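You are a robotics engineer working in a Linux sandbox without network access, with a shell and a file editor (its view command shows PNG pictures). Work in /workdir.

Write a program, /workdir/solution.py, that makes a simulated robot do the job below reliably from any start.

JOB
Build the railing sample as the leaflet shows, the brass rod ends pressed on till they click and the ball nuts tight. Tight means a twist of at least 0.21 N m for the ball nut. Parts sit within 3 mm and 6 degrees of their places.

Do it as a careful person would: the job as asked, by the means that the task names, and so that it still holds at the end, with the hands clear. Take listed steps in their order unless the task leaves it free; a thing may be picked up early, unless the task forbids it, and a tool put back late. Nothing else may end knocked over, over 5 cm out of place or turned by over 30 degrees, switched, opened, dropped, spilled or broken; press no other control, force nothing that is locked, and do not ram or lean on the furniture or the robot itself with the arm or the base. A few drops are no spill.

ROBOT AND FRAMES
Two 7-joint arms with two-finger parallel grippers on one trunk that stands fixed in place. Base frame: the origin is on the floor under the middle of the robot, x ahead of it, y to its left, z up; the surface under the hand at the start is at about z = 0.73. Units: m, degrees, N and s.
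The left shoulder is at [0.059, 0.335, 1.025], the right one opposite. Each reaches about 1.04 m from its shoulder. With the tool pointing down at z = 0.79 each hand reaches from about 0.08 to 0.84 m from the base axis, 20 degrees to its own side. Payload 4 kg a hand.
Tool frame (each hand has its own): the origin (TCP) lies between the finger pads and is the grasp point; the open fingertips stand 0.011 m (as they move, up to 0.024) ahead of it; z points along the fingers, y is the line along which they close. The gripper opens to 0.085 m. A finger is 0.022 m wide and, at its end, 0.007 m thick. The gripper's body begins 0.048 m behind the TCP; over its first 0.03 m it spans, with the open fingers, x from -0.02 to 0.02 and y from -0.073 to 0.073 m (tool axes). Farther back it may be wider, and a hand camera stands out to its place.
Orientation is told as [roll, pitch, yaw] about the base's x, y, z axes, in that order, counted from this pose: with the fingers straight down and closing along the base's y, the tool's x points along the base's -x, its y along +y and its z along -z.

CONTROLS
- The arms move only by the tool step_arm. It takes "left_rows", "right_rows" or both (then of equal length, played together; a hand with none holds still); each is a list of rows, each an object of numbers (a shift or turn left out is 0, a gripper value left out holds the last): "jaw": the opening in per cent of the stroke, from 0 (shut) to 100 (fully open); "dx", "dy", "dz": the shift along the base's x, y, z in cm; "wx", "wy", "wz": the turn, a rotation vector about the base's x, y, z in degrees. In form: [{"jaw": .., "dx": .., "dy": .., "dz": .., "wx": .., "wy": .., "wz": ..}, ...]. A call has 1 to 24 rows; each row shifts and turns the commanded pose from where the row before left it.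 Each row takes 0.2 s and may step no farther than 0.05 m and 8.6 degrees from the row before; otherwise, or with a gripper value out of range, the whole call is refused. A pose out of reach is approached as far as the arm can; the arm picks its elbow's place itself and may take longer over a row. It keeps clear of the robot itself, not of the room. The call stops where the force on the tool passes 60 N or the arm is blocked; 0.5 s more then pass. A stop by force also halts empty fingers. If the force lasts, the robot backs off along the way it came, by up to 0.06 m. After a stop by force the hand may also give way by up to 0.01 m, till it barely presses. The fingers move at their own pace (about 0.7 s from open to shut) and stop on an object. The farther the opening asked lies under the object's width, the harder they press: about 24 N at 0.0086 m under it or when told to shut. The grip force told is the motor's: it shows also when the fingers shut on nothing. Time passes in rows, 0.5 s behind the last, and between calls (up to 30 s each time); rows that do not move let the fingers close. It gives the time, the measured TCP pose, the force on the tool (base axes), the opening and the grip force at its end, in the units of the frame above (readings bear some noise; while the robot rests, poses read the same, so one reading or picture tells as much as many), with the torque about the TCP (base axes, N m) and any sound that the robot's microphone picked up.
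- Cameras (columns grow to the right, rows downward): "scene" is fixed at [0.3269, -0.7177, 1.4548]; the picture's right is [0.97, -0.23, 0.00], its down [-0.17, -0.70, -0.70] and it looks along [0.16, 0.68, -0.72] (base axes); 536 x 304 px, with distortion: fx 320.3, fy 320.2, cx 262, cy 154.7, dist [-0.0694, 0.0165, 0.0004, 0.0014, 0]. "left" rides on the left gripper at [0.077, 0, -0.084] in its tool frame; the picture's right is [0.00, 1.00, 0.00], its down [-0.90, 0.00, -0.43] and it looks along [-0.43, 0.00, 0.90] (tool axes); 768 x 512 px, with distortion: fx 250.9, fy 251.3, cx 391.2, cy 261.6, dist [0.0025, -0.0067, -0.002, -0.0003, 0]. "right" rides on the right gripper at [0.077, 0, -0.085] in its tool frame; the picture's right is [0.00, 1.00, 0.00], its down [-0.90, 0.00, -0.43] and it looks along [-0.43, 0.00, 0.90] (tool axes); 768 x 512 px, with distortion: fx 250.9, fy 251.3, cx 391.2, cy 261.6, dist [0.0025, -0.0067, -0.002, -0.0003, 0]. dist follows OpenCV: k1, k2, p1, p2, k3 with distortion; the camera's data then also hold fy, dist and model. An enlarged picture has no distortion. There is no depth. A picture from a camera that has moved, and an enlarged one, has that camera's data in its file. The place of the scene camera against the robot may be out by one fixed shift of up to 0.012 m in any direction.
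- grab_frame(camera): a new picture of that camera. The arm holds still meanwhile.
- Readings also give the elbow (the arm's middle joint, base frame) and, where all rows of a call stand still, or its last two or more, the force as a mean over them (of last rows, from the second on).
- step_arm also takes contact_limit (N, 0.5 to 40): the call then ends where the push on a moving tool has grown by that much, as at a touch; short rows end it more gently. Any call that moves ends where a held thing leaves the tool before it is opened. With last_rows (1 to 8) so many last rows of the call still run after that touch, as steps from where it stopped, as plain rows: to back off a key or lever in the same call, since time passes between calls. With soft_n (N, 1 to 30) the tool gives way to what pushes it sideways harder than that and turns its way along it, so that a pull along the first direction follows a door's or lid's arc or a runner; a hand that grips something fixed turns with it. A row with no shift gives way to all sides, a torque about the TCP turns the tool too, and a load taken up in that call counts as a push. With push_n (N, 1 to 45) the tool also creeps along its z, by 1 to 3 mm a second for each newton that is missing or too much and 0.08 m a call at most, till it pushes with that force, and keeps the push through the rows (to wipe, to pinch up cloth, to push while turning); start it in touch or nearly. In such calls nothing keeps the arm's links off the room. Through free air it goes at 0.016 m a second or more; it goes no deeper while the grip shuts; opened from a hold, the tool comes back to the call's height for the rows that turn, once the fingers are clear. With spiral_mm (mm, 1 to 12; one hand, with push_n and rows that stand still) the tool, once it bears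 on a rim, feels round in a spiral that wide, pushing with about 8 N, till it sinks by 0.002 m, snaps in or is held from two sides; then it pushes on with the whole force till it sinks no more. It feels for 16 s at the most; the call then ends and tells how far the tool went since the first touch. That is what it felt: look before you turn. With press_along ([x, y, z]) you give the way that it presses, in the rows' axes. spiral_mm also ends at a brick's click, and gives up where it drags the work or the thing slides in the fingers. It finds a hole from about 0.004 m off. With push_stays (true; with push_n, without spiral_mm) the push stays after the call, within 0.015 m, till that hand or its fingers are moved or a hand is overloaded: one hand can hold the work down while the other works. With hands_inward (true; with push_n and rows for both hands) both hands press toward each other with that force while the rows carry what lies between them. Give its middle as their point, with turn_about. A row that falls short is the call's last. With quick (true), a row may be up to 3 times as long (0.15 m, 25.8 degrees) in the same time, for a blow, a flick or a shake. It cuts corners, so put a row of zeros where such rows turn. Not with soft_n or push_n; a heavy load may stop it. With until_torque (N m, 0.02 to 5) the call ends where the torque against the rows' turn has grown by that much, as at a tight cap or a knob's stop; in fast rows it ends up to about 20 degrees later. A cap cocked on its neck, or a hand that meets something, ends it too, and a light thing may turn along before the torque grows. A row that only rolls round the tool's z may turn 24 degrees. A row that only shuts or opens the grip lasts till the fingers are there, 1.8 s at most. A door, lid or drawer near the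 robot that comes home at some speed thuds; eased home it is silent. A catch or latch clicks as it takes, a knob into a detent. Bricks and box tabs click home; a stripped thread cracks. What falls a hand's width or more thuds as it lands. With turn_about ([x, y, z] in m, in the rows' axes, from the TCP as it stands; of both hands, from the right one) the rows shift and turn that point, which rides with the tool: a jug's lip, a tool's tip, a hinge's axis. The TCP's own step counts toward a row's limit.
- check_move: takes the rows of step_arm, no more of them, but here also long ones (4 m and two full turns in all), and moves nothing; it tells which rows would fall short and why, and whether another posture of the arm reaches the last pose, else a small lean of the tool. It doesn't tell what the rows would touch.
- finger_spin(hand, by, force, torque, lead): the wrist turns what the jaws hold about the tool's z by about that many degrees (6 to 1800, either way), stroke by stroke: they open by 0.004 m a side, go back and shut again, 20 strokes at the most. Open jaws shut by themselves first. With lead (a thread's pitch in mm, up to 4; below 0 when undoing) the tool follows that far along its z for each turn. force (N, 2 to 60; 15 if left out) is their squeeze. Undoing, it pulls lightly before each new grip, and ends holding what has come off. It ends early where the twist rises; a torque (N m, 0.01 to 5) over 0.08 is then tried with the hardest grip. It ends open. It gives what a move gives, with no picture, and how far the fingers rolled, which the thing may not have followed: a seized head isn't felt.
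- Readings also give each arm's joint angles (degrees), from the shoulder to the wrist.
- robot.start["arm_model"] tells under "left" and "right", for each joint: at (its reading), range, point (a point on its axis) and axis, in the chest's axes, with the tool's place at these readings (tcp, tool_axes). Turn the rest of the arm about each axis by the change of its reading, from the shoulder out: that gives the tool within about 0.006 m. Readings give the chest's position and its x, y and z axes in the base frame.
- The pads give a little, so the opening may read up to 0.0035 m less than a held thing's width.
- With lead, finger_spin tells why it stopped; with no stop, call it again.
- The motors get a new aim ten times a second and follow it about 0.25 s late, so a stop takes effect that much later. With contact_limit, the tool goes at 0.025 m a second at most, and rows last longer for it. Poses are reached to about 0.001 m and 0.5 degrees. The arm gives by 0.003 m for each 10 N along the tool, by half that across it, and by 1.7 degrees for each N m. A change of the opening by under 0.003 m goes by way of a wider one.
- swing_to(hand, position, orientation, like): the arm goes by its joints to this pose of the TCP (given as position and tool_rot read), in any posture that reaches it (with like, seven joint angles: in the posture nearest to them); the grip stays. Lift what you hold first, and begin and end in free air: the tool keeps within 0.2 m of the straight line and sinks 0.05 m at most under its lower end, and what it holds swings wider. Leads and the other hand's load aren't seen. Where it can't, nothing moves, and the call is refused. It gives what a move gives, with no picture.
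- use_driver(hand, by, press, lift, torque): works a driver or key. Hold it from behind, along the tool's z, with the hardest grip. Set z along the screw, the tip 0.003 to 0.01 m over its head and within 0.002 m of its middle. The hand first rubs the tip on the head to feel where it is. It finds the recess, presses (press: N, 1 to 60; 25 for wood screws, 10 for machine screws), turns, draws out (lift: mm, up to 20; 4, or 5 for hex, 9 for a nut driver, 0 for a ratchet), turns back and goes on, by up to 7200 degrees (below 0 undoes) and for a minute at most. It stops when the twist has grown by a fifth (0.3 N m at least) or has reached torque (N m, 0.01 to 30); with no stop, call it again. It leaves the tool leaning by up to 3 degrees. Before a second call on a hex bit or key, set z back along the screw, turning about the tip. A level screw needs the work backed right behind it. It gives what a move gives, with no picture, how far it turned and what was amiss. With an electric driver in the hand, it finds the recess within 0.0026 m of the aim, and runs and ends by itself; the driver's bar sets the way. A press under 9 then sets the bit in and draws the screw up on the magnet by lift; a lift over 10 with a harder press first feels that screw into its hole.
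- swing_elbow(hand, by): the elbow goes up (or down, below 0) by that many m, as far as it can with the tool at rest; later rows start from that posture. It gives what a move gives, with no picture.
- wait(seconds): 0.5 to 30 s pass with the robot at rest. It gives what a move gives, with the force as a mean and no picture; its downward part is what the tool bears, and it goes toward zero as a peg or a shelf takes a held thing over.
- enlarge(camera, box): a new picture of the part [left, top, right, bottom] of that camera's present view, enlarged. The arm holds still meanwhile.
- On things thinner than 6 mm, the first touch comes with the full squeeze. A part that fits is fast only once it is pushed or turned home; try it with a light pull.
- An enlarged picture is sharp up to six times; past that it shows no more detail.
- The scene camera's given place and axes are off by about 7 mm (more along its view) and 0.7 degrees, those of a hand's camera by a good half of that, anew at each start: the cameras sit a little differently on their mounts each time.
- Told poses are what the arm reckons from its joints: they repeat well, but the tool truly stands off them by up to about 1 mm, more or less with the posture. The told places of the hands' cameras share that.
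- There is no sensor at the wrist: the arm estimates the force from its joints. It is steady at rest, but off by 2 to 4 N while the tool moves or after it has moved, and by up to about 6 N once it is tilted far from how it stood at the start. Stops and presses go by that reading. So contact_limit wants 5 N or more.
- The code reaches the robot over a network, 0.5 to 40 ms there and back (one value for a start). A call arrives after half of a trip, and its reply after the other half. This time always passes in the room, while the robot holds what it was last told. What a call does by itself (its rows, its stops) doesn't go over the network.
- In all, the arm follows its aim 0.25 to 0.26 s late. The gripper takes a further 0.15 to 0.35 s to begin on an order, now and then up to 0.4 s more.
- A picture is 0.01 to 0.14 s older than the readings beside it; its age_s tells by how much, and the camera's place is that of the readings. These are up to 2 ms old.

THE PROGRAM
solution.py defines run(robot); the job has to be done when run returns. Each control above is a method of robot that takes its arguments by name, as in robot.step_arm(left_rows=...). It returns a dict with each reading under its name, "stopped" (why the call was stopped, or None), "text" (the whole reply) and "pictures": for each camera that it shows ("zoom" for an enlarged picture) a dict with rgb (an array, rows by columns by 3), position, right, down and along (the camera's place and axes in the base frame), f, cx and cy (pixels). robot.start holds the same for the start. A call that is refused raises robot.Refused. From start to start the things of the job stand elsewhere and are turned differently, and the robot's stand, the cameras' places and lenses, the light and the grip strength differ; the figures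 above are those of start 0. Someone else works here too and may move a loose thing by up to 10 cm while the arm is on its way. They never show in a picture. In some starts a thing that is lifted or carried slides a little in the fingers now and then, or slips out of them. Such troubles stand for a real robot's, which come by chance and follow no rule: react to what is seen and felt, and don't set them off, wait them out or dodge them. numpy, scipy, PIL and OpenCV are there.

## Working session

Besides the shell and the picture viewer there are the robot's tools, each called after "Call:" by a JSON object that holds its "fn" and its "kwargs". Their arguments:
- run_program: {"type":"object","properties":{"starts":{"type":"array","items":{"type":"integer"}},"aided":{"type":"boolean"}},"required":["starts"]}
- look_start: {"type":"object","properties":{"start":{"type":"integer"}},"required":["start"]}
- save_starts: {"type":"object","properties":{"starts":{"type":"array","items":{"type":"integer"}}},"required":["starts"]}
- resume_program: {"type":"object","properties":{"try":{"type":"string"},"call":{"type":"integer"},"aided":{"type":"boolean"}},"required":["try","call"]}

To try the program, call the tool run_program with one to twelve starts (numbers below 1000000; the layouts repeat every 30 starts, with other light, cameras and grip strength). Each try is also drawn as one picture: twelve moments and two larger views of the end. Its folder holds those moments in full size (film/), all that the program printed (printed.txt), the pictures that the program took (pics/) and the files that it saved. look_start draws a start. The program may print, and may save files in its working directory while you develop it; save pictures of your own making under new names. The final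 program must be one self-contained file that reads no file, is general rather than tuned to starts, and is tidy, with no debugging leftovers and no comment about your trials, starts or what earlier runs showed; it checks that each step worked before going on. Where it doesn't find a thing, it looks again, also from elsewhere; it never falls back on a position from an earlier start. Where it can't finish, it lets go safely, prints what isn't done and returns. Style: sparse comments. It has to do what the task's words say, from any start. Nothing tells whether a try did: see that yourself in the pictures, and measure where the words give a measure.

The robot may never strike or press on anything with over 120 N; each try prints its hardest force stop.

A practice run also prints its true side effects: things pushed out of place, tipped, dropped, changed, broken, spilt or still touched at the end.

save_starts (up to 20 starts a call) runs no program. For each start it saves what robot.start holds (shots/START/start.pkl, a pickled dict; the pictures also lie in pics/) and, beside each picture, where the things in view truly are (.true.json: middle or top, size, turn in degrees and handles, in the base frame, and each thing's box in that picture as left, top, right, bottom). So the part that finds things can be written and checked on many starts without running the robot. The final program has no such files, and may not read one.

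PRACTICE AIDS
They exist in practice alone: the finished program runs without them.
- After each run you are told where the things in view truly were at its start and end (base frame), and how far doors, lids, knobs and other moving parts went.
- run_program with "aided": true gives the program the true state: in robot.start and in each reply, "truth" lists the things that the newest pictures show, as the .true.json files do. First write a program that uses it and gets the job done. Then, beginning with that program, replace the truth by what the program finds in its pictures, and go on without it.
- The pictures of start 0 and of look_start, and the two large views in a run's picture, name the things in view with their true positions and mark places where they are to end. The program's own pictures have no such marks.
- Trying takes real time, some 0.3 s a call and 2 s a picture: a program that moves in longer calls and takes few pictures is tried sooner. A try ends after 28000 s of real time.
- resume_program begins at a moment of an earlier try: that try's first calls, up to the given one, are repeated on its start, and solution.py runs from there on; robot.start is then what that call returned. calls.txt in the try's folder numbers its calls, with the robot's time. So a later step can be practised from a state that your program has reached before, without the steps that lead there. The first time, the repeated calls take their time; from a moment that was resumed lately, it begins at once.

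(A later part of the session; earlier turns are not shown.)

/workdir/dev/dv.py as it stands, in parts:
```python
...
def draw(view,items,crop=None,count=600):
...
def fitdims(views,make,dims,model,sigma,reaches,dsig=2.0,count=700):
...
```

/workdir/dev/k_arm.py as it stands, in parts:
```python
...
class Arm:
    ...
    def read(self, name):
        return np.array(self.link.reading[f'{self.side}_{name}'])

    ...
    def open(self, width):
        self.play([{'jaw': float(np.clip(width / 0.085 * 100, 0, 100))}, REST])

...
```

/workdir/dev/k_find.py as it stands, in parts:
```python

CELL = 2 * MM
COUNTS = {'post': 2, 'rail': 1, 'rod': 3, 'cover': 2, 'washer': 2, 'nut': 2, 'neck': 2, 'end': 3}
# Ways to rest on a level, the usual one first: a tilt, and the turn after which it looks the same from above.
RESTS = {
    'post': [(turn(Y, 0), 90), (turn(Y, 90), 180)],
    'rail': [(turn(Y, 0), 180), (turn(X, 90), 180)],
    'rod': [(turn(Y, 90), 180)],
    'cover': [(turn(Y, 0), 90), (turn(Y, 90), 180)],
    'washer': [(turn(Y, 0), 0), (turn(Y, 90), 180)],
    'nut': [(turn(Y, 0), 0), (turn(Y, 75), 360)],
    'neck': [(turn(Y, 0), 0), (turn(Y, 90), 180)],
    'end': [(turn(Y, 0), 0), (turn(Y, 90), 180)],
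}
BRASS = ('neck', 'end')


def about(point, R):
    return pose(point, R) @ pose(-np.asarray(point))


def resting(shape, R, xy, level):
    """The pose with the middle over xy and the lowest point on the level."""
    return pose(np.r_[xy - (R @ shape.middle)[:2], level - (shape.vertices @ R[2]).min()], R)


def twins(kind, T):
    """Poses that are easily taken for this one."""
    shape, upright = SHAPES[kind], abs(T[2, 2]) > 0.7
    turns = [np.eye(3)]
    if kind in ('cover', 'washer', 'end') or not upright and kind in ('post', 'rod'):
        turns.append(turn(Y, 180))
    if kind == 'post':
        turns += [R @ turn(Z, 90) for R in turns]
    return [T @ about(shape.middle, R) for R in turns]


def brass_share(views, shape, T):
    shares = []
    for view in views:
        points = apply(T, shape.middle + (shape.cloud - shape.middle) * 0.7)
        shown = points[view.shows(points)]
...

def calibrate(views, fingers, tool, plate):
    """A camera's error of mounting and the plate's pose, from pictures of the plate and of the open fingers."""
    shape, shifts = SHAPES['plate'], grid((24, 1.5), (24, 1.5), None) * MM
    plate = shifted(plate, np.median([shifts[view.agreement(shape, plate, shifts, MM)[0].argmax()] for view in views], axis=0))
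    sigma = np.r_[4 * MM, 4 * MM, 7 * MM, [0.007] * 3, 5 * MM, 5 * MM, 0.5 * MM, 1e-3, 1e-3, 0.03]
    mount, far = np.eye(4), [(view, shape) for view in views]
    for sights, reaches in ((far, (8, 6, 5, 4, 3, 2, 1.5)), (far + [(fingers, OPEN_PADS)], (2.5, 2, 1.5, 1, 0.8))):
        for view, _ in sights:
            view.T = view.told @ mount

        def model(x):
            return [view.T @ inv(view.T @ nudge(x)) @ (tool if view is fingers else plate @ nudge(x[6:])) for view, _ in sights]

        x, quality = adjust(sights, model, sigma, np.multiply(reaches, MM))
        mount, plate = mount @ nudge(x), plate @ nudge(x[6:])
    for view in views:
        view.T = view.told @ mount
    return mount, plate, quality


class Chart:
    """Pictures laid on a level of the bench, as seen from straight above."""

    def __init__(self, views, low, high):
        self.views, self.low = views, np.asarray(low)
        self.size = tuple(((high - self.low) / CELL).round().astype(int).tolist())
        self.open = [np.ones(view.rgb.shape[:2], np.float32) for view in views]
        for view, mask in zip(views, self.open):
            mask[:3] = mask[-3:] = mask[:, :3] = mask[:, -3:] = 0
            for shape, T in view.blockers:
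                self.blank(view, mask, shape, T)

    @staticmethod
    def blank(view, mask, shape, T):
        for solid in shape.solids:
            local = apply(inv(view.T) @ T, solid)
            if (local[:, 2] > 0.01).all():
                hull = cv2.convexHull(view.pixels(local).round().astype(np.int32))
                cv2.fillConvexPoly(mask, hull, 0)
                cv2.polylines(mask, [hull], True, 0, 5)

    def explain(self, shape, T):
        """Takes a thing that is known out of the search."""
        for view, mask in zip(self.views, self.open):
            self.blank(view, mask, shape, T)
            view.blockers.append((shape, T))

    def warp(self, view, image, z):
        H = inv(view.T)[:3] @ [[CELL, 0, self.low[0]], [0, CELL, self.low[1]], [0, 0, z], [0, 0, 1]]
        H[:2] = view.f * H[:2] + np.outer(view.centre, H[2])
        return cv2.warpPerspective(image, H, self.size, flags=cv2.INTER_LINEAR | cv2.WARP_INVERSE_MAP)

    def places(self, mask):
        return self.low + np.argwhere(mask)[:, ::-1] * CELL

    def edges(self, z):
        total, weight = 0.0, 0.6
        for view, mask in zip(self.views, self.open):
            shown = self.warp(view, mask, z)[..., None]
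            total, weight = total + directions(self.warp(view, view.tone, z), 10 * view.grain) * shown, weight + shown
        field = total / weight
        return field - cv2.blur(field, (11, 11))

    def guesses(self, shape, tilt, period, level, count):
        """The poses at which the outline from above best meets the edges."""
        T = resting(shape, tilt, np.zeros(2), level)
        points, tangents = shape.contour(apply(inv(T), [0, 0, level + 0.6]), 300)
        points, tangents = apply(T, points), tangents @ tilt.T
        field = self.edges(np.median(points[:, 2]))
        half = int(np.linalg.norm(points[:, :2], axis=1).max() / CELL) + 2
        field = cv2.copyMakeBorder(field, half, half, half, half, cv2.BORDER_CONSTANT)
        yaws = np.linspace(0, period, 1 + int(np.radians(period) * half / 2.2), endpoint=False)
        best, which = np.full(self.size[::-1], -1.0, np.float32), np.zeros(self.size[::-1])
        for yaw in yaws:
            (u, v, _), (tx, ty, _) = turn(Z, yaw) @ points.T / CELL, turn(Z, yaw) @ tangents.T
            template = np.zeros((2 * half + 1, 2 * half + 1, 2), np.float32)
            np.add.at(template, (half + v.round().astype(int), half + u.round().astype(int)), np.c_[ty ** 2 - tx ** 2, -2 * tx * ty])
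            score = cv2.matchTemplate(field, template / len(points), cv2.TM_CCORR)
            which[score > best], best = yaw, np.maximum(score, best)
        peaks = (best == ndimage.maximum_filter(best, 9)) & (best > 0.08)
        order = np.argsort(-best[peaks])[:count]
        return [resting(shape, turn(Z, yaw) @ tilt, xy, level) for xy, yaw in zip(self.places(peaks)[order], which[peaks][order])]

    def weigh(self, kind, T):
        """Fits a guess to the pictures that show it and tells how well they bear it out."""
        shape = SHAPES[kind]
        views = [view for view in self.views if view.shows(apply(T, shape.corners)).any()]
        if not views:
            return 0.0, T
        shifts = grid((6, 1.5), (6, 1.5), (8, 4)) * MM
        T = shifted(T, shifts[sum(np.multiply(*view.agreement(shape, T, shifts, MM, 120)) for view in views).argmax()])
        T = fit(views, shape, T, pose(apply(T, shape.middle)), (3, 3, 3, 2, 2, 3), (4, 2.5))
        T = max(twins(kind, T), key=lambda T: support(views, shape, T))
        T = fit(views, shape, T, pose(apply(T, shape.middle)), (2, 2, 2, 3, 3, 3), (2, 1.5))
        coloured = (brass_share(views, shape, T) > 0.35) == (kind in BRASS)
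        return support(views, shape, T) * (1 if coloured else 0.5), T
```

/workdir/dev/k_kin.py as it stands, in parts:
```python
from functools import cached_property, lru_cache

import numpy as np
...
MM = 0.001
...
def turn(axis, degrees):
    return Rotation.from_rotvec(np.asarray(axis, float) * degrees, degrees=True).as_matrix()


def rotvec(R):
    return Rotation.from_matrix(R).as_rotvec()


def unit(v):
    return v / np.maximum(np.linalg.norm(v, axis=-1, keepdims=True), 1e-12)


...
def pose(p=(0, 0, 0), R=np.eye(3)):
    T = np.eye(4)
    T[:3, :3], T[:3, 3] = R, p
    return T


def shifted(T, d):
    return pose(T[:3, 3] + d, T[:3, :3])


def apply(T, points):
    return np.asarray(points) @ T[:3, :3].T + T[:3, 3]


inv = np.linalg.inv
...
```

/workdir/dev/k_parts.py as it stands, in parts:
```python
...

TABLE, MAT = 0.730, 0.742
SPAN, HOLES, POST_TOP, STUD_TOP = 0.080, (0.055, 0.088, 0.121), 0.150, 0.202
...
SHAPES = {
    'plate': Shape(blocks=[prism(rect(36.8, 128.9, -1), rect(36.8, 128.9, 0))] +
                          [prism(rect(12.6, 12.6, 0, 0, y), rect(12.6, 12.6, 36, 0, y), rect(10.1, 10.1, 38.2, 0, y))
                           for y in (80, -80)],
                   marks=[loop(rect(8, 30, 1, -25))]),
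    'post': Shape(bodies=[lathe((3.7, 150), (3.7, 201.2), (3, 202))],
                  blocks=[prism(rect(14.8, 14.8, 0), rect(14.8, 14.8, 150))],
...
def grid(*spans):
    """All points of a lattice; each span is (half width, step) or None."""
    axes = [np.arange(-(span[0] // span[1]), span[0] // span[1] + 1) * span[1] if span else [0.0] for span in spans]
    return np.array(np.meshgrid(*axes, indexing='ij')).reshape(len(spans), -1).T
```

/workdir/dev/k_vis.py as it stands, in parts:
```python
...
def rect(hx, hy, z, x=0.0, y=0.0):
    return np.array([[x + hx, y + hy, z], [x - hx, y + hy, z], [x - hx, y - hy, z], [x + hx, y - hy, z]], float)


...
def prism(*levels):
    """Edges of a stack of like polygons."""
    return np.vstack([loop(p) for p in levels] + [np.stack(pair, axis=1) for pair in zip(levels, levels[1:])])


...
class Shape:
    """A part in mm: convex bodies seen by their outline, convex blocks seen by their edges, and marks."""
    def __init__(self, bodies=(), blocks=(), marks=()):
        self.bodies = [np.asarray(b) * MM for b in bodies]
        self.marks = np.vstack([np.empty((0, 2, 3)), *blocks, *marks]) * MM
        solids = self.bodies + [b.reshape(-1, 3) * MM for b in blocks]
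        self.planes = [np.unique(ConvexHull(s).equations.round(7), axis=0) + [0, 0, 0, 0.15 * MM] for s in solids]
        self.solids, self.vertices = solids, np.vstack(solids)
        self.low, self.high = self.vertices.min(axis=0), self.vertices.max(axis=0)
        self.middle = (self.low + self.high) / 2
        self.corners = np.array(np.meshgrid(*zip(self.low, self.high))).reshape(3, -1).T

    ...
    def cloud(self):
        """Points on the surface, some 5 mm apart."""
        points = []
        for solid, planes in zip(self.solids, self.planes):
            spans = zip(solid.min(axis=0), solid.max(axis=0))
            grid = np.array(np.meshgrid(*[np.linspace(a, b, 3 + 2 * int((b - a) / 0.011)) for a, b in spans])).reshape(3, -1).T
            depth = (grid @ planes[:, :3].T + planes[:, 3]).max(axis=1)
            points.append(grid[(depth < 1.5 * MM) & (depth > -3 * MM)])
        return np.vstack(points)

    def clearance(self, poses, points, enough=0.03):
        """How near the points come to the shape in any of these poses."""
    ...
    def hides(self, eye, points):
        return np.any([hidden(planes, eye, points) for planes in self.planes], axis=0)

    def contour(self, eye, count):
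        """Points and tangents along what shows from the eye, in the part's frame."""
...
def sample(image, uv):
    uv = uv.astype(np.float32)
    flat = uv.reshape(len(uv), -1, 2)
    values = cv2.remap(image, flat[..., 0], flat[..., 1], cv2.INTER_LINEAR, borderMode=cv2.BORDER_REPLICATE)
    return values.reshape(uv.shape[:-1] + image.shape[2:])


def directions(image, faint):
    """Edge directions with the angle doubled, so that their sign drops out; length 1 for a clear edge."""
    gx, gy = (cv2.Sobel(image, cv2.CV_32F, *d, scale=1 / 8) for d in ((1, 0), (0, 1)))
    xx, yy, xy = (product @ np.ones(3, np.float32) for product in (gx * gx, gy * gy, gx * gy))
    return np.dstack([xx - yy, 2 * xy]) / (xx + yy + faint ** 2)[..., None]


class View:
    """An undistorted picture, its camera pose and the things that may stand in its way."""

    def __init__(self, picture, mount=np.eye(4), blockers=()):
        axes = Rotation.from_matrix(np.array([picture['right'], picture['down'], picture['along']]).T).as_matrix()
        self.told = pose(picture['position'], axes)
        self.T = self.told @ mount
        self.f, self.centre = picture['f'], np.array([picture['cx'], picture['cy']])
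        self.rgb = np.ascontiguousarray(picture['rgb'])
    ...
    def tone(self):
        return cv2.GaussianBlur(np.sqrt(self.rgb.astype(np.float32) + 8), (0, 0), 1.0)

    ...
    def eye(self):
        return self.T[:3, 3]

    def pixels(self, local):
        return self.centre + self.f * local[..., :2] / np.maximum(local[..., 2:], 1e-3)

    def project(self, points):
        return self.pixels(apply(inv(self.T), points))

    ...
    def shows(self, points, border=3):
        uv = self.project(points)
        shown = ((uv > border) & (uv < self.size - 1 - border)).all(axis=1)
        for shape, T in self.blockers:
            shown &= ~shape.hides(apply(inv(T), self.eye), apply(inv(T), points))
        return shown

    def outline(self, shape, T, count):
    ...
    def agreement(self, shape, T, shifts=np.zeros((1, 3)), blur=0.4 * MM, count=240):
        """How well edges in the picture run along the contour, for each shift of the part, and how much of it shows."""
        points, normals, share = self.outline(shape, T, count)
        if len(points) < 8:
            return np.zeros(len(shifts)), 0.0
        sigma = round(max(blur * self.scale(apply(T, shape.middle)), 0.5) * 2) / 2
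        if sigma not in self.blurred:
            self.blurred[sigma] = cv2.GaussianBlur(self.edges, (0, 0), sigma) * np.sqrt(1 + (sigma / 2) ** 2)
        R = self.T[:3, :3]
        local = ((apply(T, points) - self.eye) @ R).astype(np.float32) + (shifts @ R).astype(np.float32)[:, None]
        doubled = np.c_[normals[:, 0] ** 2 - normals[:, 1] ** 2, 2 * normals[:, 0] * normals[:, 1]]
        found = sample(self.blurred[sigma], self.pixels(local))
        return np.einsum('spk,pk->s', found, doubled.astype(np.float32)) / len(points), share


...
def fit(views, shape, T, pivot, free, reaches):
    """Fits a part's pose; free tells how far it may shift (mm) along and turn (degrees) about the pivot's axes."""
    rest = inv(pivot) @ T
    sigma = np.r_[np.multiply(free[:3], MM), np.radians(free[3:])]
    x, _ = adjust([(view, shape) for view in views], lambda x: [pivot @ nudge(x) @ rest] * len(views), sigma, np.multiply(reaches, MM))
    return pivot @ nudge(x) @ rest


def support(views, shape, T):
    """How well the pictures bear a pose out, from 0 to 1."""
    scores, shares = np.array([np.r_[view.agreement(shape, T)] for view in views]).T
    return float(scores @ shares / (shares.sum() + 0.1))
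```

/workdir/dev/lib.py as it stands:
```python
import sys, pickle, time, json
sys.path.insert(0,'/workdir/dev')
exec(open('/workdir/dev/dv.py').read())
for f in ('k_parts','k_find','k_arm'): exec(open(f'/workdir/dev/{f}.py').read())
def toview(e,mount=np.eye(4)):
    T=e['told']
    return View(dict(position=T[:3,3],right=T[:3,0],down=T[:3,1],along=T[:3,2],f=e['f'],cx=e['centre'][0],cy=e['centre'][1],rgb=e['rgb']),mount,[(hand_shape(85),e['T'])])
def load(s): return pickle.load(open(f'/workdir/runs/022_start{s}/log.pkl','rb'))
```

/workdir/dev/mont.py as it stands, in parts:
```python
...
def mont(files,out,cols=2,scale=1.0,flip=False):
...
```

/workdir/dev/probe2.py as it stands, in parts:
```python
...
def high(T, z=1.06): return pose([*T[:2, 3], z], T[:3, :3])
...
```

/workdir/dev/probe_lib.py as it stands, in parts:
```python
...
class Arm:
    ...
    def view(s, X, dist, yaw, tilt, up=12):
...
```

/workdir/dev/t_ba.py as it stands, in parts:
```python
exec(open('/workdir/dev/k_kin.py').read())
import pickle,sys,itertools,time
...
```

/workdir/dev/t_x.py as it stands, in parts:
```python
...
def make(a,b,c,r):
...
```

View /workdir/pics/m.png

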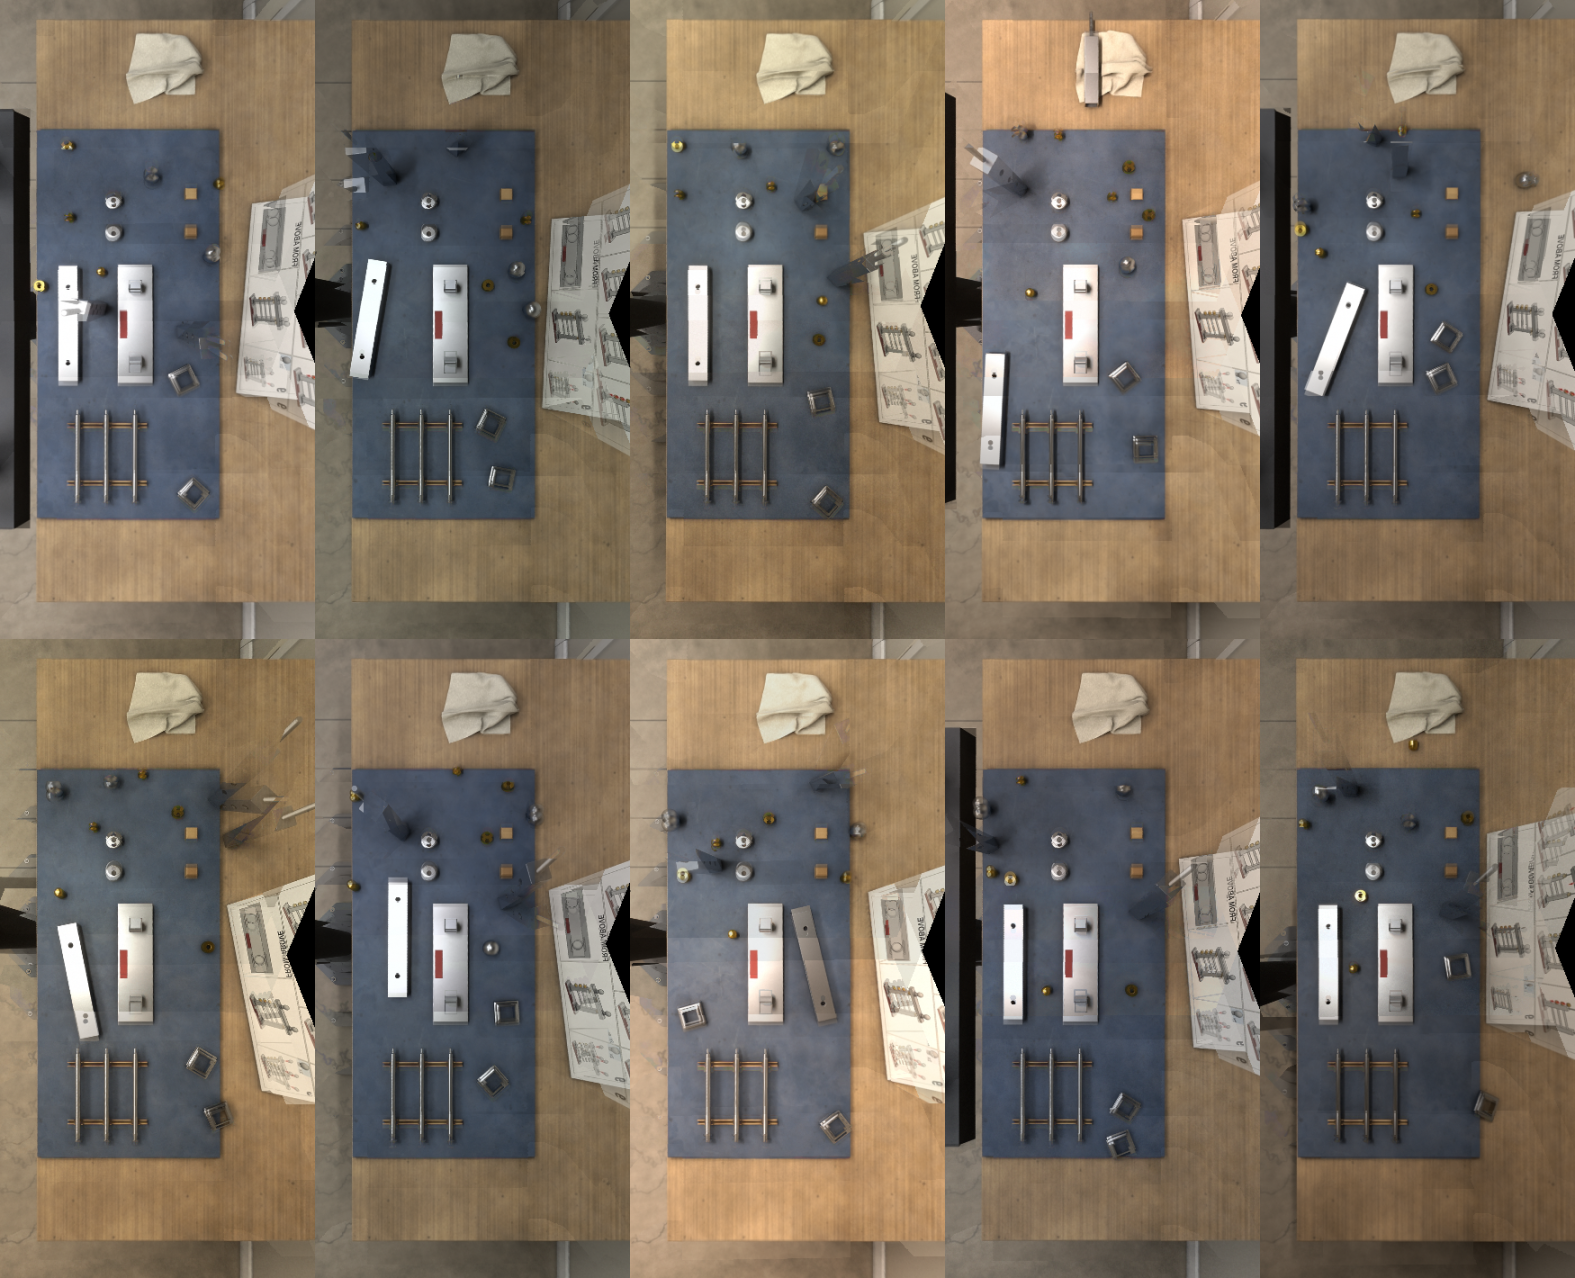

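```bash
cd /workdir
python3 - <<'E'
s=open('dev/k_vis.py').read()
s=s.replace("""        self.planes = [np.unique(ConvexHull(s).equations.round(7), axis=0) + [0, 0, 0, 0.15 * MM] for s in solids]
""","""        hulls = [ConvexHull(solid[::3] if len(solid) > 90 else solid) for solid in solids]
        self.planes = [np.unique(hull.equations.round(7), axis=0) + [0, 0, 0, 0.15 * MM] for hull in hulls]
""")
s=s.replace("""        self.middle = (self.low + self.high) / 2
""","""        self.middle, self.radius = (self.low + self.high) / 2, np.linalg.norm(self.high - self.low) / 2
""")
s=s.replace("""        for shape, T in self.blockers:
            shown &= ~shape.hides(apply(inv(T), self.eye), apply(inv(T), points))
        return shown
""","""        rays = unit(points - self.eye)
        for shape, T in self.blockers:
            middle = apply(T, shape.middle) - self.eye
            near = shown & ((rays @ middle) ** 2 > middle @ middle - shape.radius ** 2)
            if near.any():
                shown[near] = ~shape.hides(apply(inv(T), self.eye), apply(inv(T), points[near]))
        return shown
""")
s=s.replace("""        doubled = np.c_[normals[:, 0] ** 2 - normals[:, 1] ** 2, 2 * normals[:, 0] * normals[:, 1]]
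        found = sample(self.blurred[sigma], self.pixels(local))
        return np.einsum('spk,pk->s', found, doubled.astype(np.float32)) / len(points), share
""","""        return np.tensordot(sample(self.blurred[sigma], self.pixels(local)), pattern(normals)), share
""")
s=s.replace('''class View:''','''def pattern(normals):
    """The doubled directions of a contour, weighted so that its rarer directions count as much as the common ones."""
    weights = (normals @ inv(normals.T @ normals + 0.03 * len(normals) * np.eye(2)) * normals).sum(axis=1)
    u, v = normals.T
    return (np.c_[u * u - v * v, 2 * u * v] * (weights / weights.sum())[:, None]).astype(np.float32)


class View:''')
s+='''

def seek(views, shape, poses, shifts, blur):
    """The best of these poses, with the best of these shifts."""
    scores = np.array([sum(np.multiply(*view.agreement(shape, T, shifts, blur, 120)) for view in views) for T in poses])
    best, shift = np.unravel_index(scores.argmax(), scores.shape)
    return shifted(poses[best], shifts[shift])
'''
open('dev/k_vis.py','w').write(s)
s=open('dev/k_parts.py').read()
s=s.replace("""    'post': Shape(""","""    'leaflet': Shape(bodies=[[(x, y, z) for x, z in ((0, 0), (139, 263), (170, 0)) for y in (211, -211)]]),
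    'post': Shape(""",1)
open('dev/k_parts.py','w').write(s)
E
cat > dev/t_leaf.py <<'E'
exec(open('/workdir/dev/lib.py').read())
cal=pickle.load(open('/workdir/dev/cal.pkl','rb')); ims=[]; S=SHAPES['leaflet']
for s in range(10):
    d=load(s); P=cal[s]['left'][1]; t0=time.process_time()
    V=[toview(e,cal[s][e['side']][0]) for e in d['log'] if e['tag'] in('sur0','sur1','sur2')]
    C=Chart(V,P[:2,3]-[0.3,0.72],P[:2,3]+[0.4,0.7])
    seen=sum(C.warp(v,m,MAT) for v,m in zip(V,C.open))
    blue=sum(C.warp(v,m*((v.tone[...,2]>1.06*v.tone[...,0])),MAT) for v,m in zip(V,C.open))
    lab,n=ndimage.label(ndimage.binary_opening(blue>0.5*seen+.01,iterations=2)); big=lab==np.bincount(lab[lab>0]).argmax()
    pts=C.places(big); lo,hi=pts.min(0),pts.max(0)
    T=seek(V,S,[pose([hi[0]+.06,P[1,3],TABLE+.002],turn(Z,y)) for y in np.arange(-20,21,2)],grid((60,4),(120,4),None)*MM,3*MM)
    T=fit(V,S,T,T,(5,8,1,.2,3,2),(8,5,3,2))
    print(s,(lo-P[:2,3]).round(3),(hi-P[:2,3]).round(3),(T[:3,3]-P[:3,3]).round(3),np.degrees(rotvec(T[:3,:3])).round(1),round(support(V,S,T),2),round(time.process_time()-t0,1))
    if s in(0,2,4,5,7,9): ims+= [draw(V[0],[(S,T)]),draw(V[4],[(S,T)])]
mont(ims,'/workdir/pics/m.png',4,0.5)
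E
python3 dev/t_leaf.py
```

```text
0 [-0.214 -0.428] [0.182 0.428] [ 0.243 -0.058 -0.021] [-0.1  1.4  4.8] 0.92 1.4
1 [-0.214 -0.428] [0.184 0.428] [ 0.216 -0.025 -0.021] [-0.   1.3  2.9] 0.89 1.2
2 [-0.212 -0.428] [0.182 0.426] [ 0.237  0.007 -0.022] [ 0.1  0.8 -4.8] 0.84 1.1
3 [-0.212 -0.056] [0.182 0.426] [ 0.244 -0.023 -0.022] [-0.   1.  -4.4] 0.91 1.2
4 [-0.212 -0.43 ] [0.184 0.426] [ 0.238 -0.041 -0.021] [-0.1  0.8  8.8] 0.92 1.1
5 [-0.212 -0.428] [0.192 0.198] [ 0.244  0.078 -0.022] [  0.1   1.8 -10.7] 0.88 1.1
6 [-0.214 -0.428] [0.184 0.428] [ 0.245  0.046 -0.022] [ 0.1  1.6 -6.9] 0.88 1.1
7 [-0.212 -0.428] [0.188 0.08 ] [ 0.252  0.051 -0.022] [ 0.   0.6 -5.7] 0.87 1.1
8 [-0.214 -0.428] [0.184 0.428] [ 0.237 -0.023 -0.021] [-0.   1.2 -4.5] 0.86 1.1
9 [-0.214 -0.428] [0.184 0.426] [ 0.204 -0.077 -0.022] [-0.   0.9  0.2] 0.85 1.0
```

View /workdir/pics/m.png

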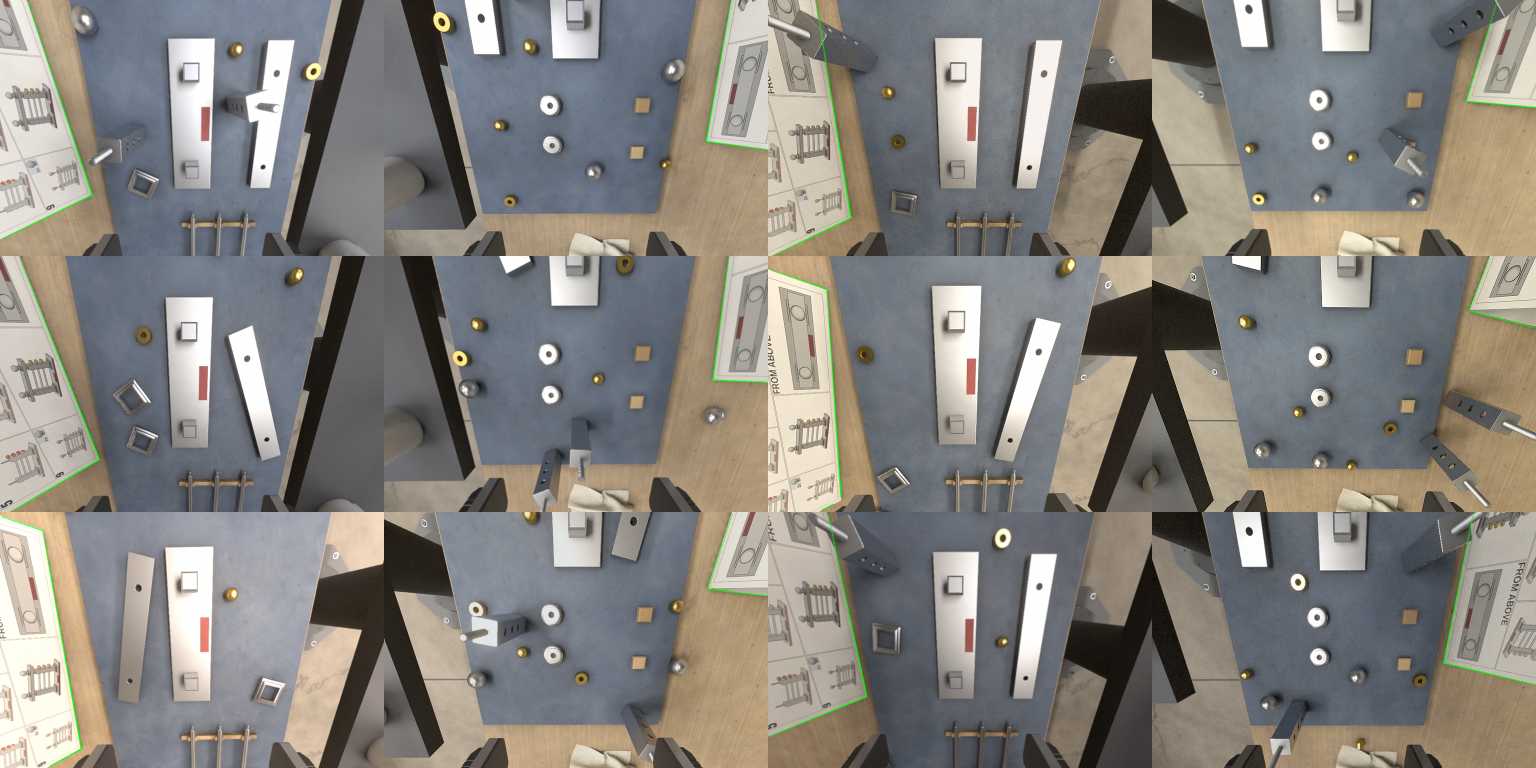

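```bash
cd /workdir; cat > dev/t_fix.py <<'E'
exec(open('/workdir/dev/lib.py').read())
cal=pickle.load(open('/workdir/dev/cal.pkl','rb'))
V=[];Ts=[]
for s in (1,4,8):
    d=load(s); P=cal[s]['left'][1][:3,3]
    for e in d['log']:
        if e['tag'][:3]=='sur': V.append(toview(e,cal[s][e['side']][0])); Ts.append(pose(P*[1,1,0]+[0,0,MAT]))
C=[v.T.copy() for v in V]
def run(make,dims,sel,reaches=(5,4,3,2,1.5,1,1)):
    x,dims,q=fitdims([V[i] for i in sel],make,dims,lambda x:([Ts[i] for i in sel],[C[i] for i in sel]),np.array([1e-9]),np.array(reaches)*MM,dsig=4,count=400); print(dims,q); return make(**dims)
A=run(lambda h,hx,hy,x,y1,y2:Shape(blocks=[prism(rect(hx,hy,0,x,y),rect(hx,hy,h,x,y)) for y in (y1,y2)]),dict(h=15,hx=12,hy=12,x=120,y1=-200,y2=-280),[4,5,6,12,13,14,20,21,22])
B=run(lambda h,hx,hy,x,y1,y2:Shape(blocks=[prism(rect(hx,hy,0,x,y),rect(hx,hy,h,x,y)) for y in (y1,y2)]),dict(h=12,hx=85,hy=5,x=-61,y1=222,y2=350),[1,2,3,9,10,11,17,18,19])
M=run(lambda hx,hy,x,y:Shape(blocks=[prism(rect(hx,hy,-.5,x,y),rect(hx,hy,0,x,y))]),dict(hx=199,hy=429,x=-15,y=0),range(24))
mont([draw(V[5],[(A,Ts[5])],apply(Ts[5],A.corners),100),draw(V[2],[(B,Ts[2])],apply(Ts[2],B.corners),200)],'/workdir/pics/m.png',2,1)
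E
python3 dev/t_fix.py
```

```text
{'h': 12.21, 'hx': 11.63, 'hy': 11.79, 'x': 120.03, 'y1': -200.14, 'y2': -285.02} 0.3953508734703064
{'h': 12.13, 'hx': 84.65, 'hy': 4.83, 'x': -60.16, 'y1': 219.73, 'y2': 349.47} 0.40064945816993713
{'hx': 199.37, 'hy': 429.64, 'x': -14.79, 'y': -0.22} 0.5621187090873718
```

View /workdir/pics/m.png

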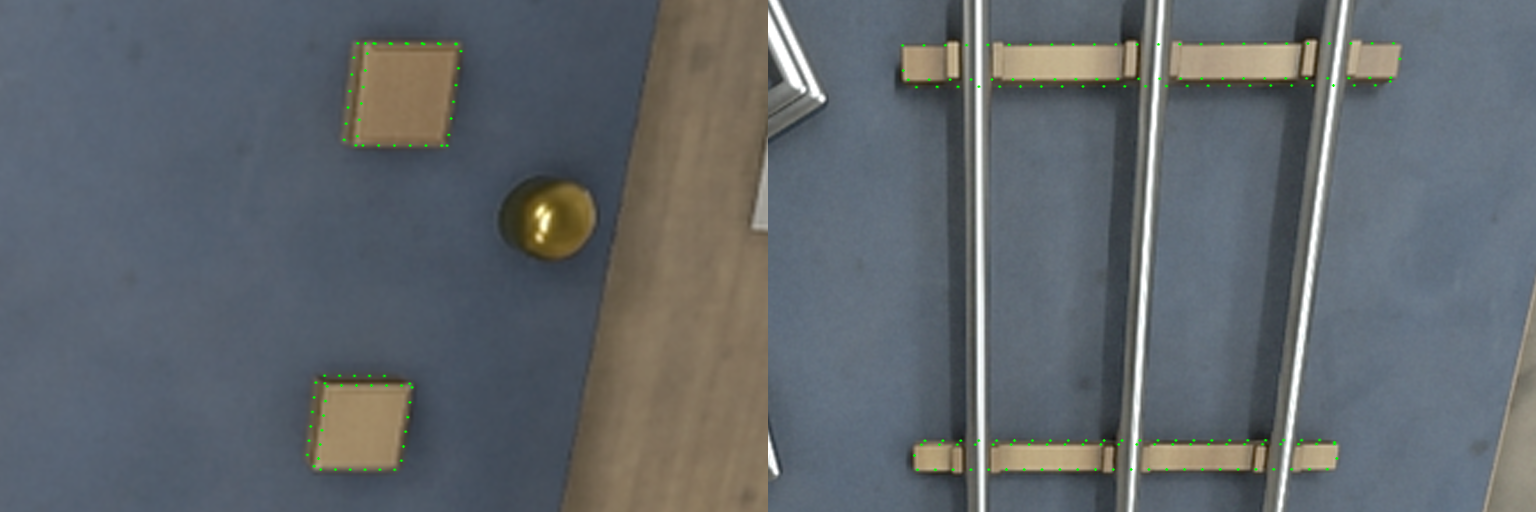

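```bash
cd /workdir; python3 - <<'E'
s=open('dev/k_parts.py').read()
s=s.replace("""    'leaflet': Shape(bodies=[[(x, y, z) for x, z in ((0, 0), (139, 263), (170, 0)) for y in (211, -211)]]),
""","""    'mat': Shape(bodies=[np.vstack([rect(199.5, 429.7, z) for z in (-1, 0)])]),
    'leaflet': Shape(bodies=[[(x, y, z) for x, z in ((0, 0), (144, 260), (170, 0)) for y in (211, -211)]]),
    'rack': Shape(bodies=[np.vstack([rect(85, 5, z, 0, y) for z in (0, 12)]) for y in (65, -65)]),
    'block': Shape(bodies=[np.vstack([rect(11.8, 11.8, z) for z in (0, 12)])]),
""")
s=s.replace("TABLE, MAT = 0.730, 0.742","TABLE, MAT, RAISED, PLATE = 0.730, 0.742, 0.750, 0.754")
open('dev/k_parts.py','w').write(s)
s=open('dev/k_find.py').read()
cal=s[s.index('def calibrate'):s.index('class Chart')]
open('dev/k_find.py','w').write('''

CELL = 2 * MM
PARTS = {'post': 2, 'cover': 2, 'rod': 3, 'end': 3, 'neck': 2, 'rail': 1, 'washer': 2, 'nut': 2}
FIXTURES = {'rack': 1, 'block': 2}
# Ways to rest on a level, the usual one first: a tilt, and the turn after which it looks the same from above.
UPRIGHT, LYING = (np.eye(3), 0), (turn(Y, 90), 180)
RESTS = {
    'post': [(np.eye(3), 90), LYING], 'cover': [(np.eye(3), 90), LYING], 'rod': [LYING], 'end': [UPRIGHT, LYING],
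    'neck': [UPRIGHT, LYING], 'rail': [(np.eye(3), 180), (turn(X, 90), 180)], 'washer': [UPRIGHT, LYING],
    'nut': [UPRIGHT, (turn(Y, 75), 360)], 'rack': [(np.eye(3), 180)], 'block': [(np.eye(3), 90)],
}


class Thing:
    def __init__(self, kind, T, score=1.0):
        self.kind, self.shape, self.T, self.score = kind, SHAPES[kind], T, score
        self.grip = None

    @property
    def middle(self):
        return apply(self.T, self.shape.middle)

    @property
    def cloud(self):
        return np.vstack([apply(self.T, self.shape.cloud), self.middle])

    def overlaps(self, other):
        return any(a.shape.clearance([a.T], b.cloud, 0.0) < -3 * MM for a, b in ((self, other), (other, self)))


def about(point, R):
    return pose(point, R) @ pose(-np.asarray(point))


def resting(shape, R, xy, level):
    """The pose with the middle over xy and the lowest point on the level."""
    return pose(np.r_[xy - (R @ shape.middle)[:2], level - (shape.vertices @ R[2]).min()], R)


def inside(mat, points):
    """How far within the mat's edge points lie."""
    return (SHAPES['mat'].high[:2] - np.abs((points[..., :2] - mat[:2, 3]) @ mat[:2, :2])).min(axis=-1)


def twins(kind, T):
    """Poses that are easily taken for this one."""
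    upright, turns = abs(T[2, 2]) > 0.7, [np.eye(3)]
    if kind in ('cover', 'washer', 'end') or not upright and kind in ('post', 'rod'):
        turns.append(turn(Y, 180))
    if kind == 'post':
        turns += [R @ turn(Z, 90) for R in turns]
    return [T @ about(SHAPES[kind].middle, R) for R in turns]


def colour_fits(views, kind, T):
    """From 0 to 1, how well the colour of its top suits the thing."""
    cloud = apply(T, SHAPES[kind].cloud)
    top = cloud[cloud[:, 2] >= np.percentile(cloud[:, 2], 75) - MM]
    colours = [sample(view.rgb, view.project(top[shown])) for view in views if (shown := view.shows(top)).any()]
    r, g, b = np.vstack(colours + [[90, 90, 90]]).astype(float).T
    warmth = (b / (r + 1))[(b < 235) | (r < 235)]
    if kind in ('neck', 'end'):
        return min(np.mean(warmth < 0.42) / 0.2, 1)
    if kind in FIXTURES:
        return min(np.mean((warmth > 0.35) & (warmth < 0.72)) / 0.5, 1)
    return min(np.mean((warmth > 0.68) | (r < 60)) / 0.5, 1)


'''+cal+'''class Chart:
    """Pictures laid on a level of the bench, as seen from straight above."""

    def __init__(self, views, mat, low, high):
        self.views, self.mat, self.low = [copy(view) for view in views], mat, np.asarray(low)
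        self.size = tuple(((high - self.low) / CELL).round().astype(int).tolist())
        self.places = self.low + np.dstack(np.meshgrid(*map(np.arange, self.size))) * CELL
        self.open = [np.pad(np.ones(view.size[::-1] - 6, np.float32), 3) for view in views]
        for view, mask in zip(views, self.open):
            for shape, T in view.blockers:
                self.blank(view, mask, shape, T)

    @staticmethod
    def blank(view, mask, shape, T):
        for solid in shape.solids:
            local = apply(inv(view.T) @ T, solid)
            if (local[:, 2] > 0.01).all():
                hull = cv2.convexHull(view.pixels(local).round().astype(np.int32))
                cv2.fillConvexPoly(mask, hull, 0)
                cv2.polylines(mask, [hull], True, 0, 5)

    def explain(self, thing):
        """Takes a thing that is known out of the search."""
        for view, mask in zip(self.views, self.open):
            self.blank(view, mask, thing.shape, thing.T)
            view.blockers = view.blockers + [(thing.shape, thing.T)]

    def edges(self, z):
        total, weight = 0.0, 0.6
        for view, mask in zip(self.views, self.open):
            H = inv(view.T)[:3] @ [[CELL, 0, self.low[0]], [0, CELL, self.low[1]], [0, 0, z], [0, 0, 1]]
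            H[:2] = view.f * H[:2] + np.outer(view.centre, H[2])
            shown, tone = (cv2.warpPerspective(image, H, self.size, flags=cv2.INTER_LINEAR | cv2.WARP_INVERSE_MAP)
                           for image in (mask, view.tone))
            total, weight = total + directions(tone, 10 * view.grain) * shown[..., None], weight + shown[..., None]
        field = total / weight
        return field - cv2.blur(field, (11, 11))

    def guesses(self, shape, tilt, period, level, count):
        """The poses at which the outline from above best meets the edges."""
        T = resting(shape, tilt, np.zeros(2), level)
        points, tangents = shape.contour(apply(inv(T), [0, 0, level + 0.6]), 400)
        points, normals = apply(T, points), np.cross(tangents @ tilt.T, Z)
        half = int(np.linalg.norm(points[:, :2], axis=1).max() / CELL) + 2
        field = cv2.copyMakeBorder(self.edges(np.median(points[:, 2])), half, half, half, half, cv2.BORDER_CONSTANT)
        best, which = np.zeros(self.size[::-1], np.float32), np.zeros(self.size[::-1])
        for yaw in np.linspace(0, period, 1 + int(np.radians(period) * half / 2.2), endpoint=False):
            R = turn(Z, yaw)[:2].T
            u, v = (half + points @ R / CELL).round().astype(int).T
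            template = np.zeros((2 * half + 1, 2 * half + 1, 2), np.float32)
            np.add.at(template, (v, u), pattern(normals @ R))
            score = cv2.matchTemplate(field, template, cv2.TM_CCORR)
            which[score > best], best = yaw, np.maximum(score, best)
        borne = inside(self.mat, self.places) * (1 if level > TABLE else -1) > -0.01
        peaks = (best == ndimage.maximum_filter(best, 9)) & (best > 0.1) & borne
        order = np.argsort(-best[peaks])[:count]
        return [resting(shape, turn(Z, yaw) @ tilt, xy, level) for xy, yaw in zip(self.places[peaks][order], which[peaks][order])]

    def weigh(self, kind, T, slant):
        """Fits a guess to the pictures that show it and scores it."""
        shape = SHAPES[kind]
        views = [view for view in self.views if view.shows(apply(T, shape.corners)).any()]
        if not views:
            return Thing(kind, T, 0.0)
        T = seek(views, shape, twins(kind, T), grid((4.5, 1.5), (4.5, 1.5), None) * MM, MM)
        T = fit(views, shape, T, pose(apply(T, shape.middle)), (2, 2, 0.1 + slant / 2, slant, slant, 3), (4, 2.5, 1.5))
        T = max(twins(kind, T), key=lambda T: support(views, shape, T))
        return Thing(kind, T, support(views, shape, T) * (1 + colour_fits(views, kind, T)) / 2)

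    def search(self, wanted, known):
        """Finds so many things of each kind: first those that rest in the usual way, then the others."""
        found = []
        for thing in known:
            self.explain(thing)
        for usual, enough in ((True, 0.55), (False, 0.3)):
            candidates = []
            for kind, count in wanted.items():
                missing = count - sum(thing.kind == kind for thing in found)
                levels = [RAISED] * (kind in ('rod', 'washer')) + [MAT, TABLE]
                for (tilt, period), level in list(product(RESTS[kind], levels))[:missing and (1 if usual else None)]:
                    guesses = self.guesses(SHAPES[kind], tilt, period, level, missing + 3)
                    candidates += [self.weigh(kind, T, 0.1 if usual else 5) for T in guesses]
            for thing in sorted(candidates, key=lambda thing: -thing.score):
                room = sum(other.kind == thing.kind for other in found) < wanted[thing.kind]
                if room and thing.score > enough and not any(thing.overlaps(other) for other in found + known):
                    found.append(thing)
                    self.explain(thing)
            self.left = getattr(self, 'left', []) + candidates
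        return found


def furnish(views, plate):
    """The mat's pose and the leaflet behind it."""
    shape = SHAPES['mat']
    mat = seek(views, shape, [plate @ pose([0, 0, MAT - PLATE], turn(Z, yaw)) for yaw in np.arange(-4, 4.1)],
               grid((80, 4), (80, 4), None) * MM, 3 * MM)
    mat = fit(views, shape, mat, mat, (5, 5, 0.1, 0.01, 0.01, 1), (6, 3))
    behind = [mat @ pose([shape.high[0] + 0.07, 0, TABLE - MAT + 2 * MM], turn(Z, yaw)) for yaw in range(-24, 25, 2)]
    leaflet = seek(views, SHAPES['leaflet'], behind, grid((68, 4), (140, 4), None) * MM, 3 * MM)
    return mat, Thing('leaflet', fit(views, SHAPES['leaflet'], leaflet, leaflet, (5, 8, 1, 0.2, 2, 2), (8, 5, 3, 2)))
''')
s=open('dev/k_kin.py').read()
s=s.replace("from functools import cached_property, lru_cache\n","from copy import copy\nfrom functools import cached_property, lru_cache\nfrom itertools import product\n")
open('dev/k_kin.py','w').write(s)
s=open('dev/k_vis.py').read()
s=s.replace("np.linspace(a, b, 3 + 2 * int((b - a) / 0.011))","np.linspace(a, b, min(3 + 2 * int((b - a) / 0.011), 45))")
open('dev/k_vis.py','w').write(s)
E
cat > dev/t_find.py <<'E'
exec(open('/workdir/dev/lib.py').read())
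cal=pickle.load(open('/workdir/dev/cal.pkl','rb'))
NAME={'post':'square post','rail':'handrail','rod':'cross rod','cover':'square cover','washer':'stepped washer','nut':'ball nut','neck':'brass neck','end':'brass rod end'}
def tell(t,truth,P):
    c,T=t.middle,t.T; tilt=np.degrees(np.arccos(np.clip(T[2,2],-1,1))); same=[u for u in truth if u['name']==NAME.get(t.kind)]
    if same:
        u=min(same,key=lambda u:np.linalg.norm(c-u['centre'])); e=np.linalg.norm(c-u['centre'])/MM
        yaw=(np.degrees(np.arctan2(T[1,0],T[0,0]))-u['yaw']+45)%(90 if t.kind=='cover' else 180)-45
        if e<20: return f"{t.score:.2f}"+(f"e{e:.0f}" if e>2.5 else '')+(f"t{tilt:.0f}/{u['tilt']}" if abs(tilt-u['tilt'])>3 or 5<tilt and t.kind!='rod' else '')+(f"y{yaw:.0f}" if t.kind in('post','cover','rail') and abs(yaw)>2 else '')
    return f"{t.score:.2f}"+(f"@{c[0]-P[0,3]:.2f},{c[1]-P[1,3]:.2f}"+(f"t{tilt:.0f}" if tilt>5 else '') if same else '')
if __name__=='__main__':
  for s in map(int,sys.argv[1:]):
    d=load(s); truth=d['log'][9]['truth']; P=cal[s]['left'][1]; t0=time.process_time()
    V=[toview(e,cal[s][e['side']][0]) for e in d['log'] if e['tag'][:3]=='sur']
    mat,leaf=furnish(V,P)
    C=Chart(V,mat,mat[:2,3]-[0.22,0.68],mat[:2,3]+[0.38,0.68])
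    F=C.search(PARTS|FIXTURES,[Thing('plate',P),leaf])
    print(s,f'{time.process_time()-t0:.0f}s',(mat[:2,3]-P[:2,3]).round(3),' | '.join(k+' '+' '.join(tell(t,truth,P) for t in F if t.kind==k)+' MISSING'*(sum(t.kind==k for t in F)<n) for k,n in (PARTS|FIXTURES).items()))
    rest=sorted([t for t in C.left if not any(t.kind==f.kind and np.linalg.norm(t.middle-f.middle)<.02 for f in F)],key=lambda t:-t.score)[:4]
    print('      false:',' '.join(t.kind+' '+tell(t,truth,P) for t in rest))
E
export OMP_NUM_THREADS=1 OPENBLAS_NUM_THREADS=1; (python3 dev/t_find.py 0 1 2 3 4 > /tmp/a.txt 2>&1 &  python3 dev/t_find.py 5 6 7 8 9 > /tmp/b.txt 2>&1; wait); cat /tmp/a.txt /tmp/b.txt
```

```text
Traceback (most recent call last):
  File "/workdir/dev/t_find.py", line 17, in <module>
    F=C.search(PARTS|FIXTURES,[Thing('plate',P),leaf])
  File "<string>", line 171, in search
  File "<string>", line 157, in weigh
  File "<string>", line 67, in colour_fits
ValueError: operands could not be broadcast together with shapes (314,) (611,) 
Traceback (most recent call last):
  File "/workdir/dev/t_find.py", line 17, in <module>
    F=C.search(PARTS|FIXTURES,[Thing('plate',P),leaf])
  File "<string>", line 171, in search
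  File "<string>", line 157, in weigh
  File "<string>", line 67, in colour_fits
ValueError: operands could not be broadcast together with shapes (415,) (416,) 
```

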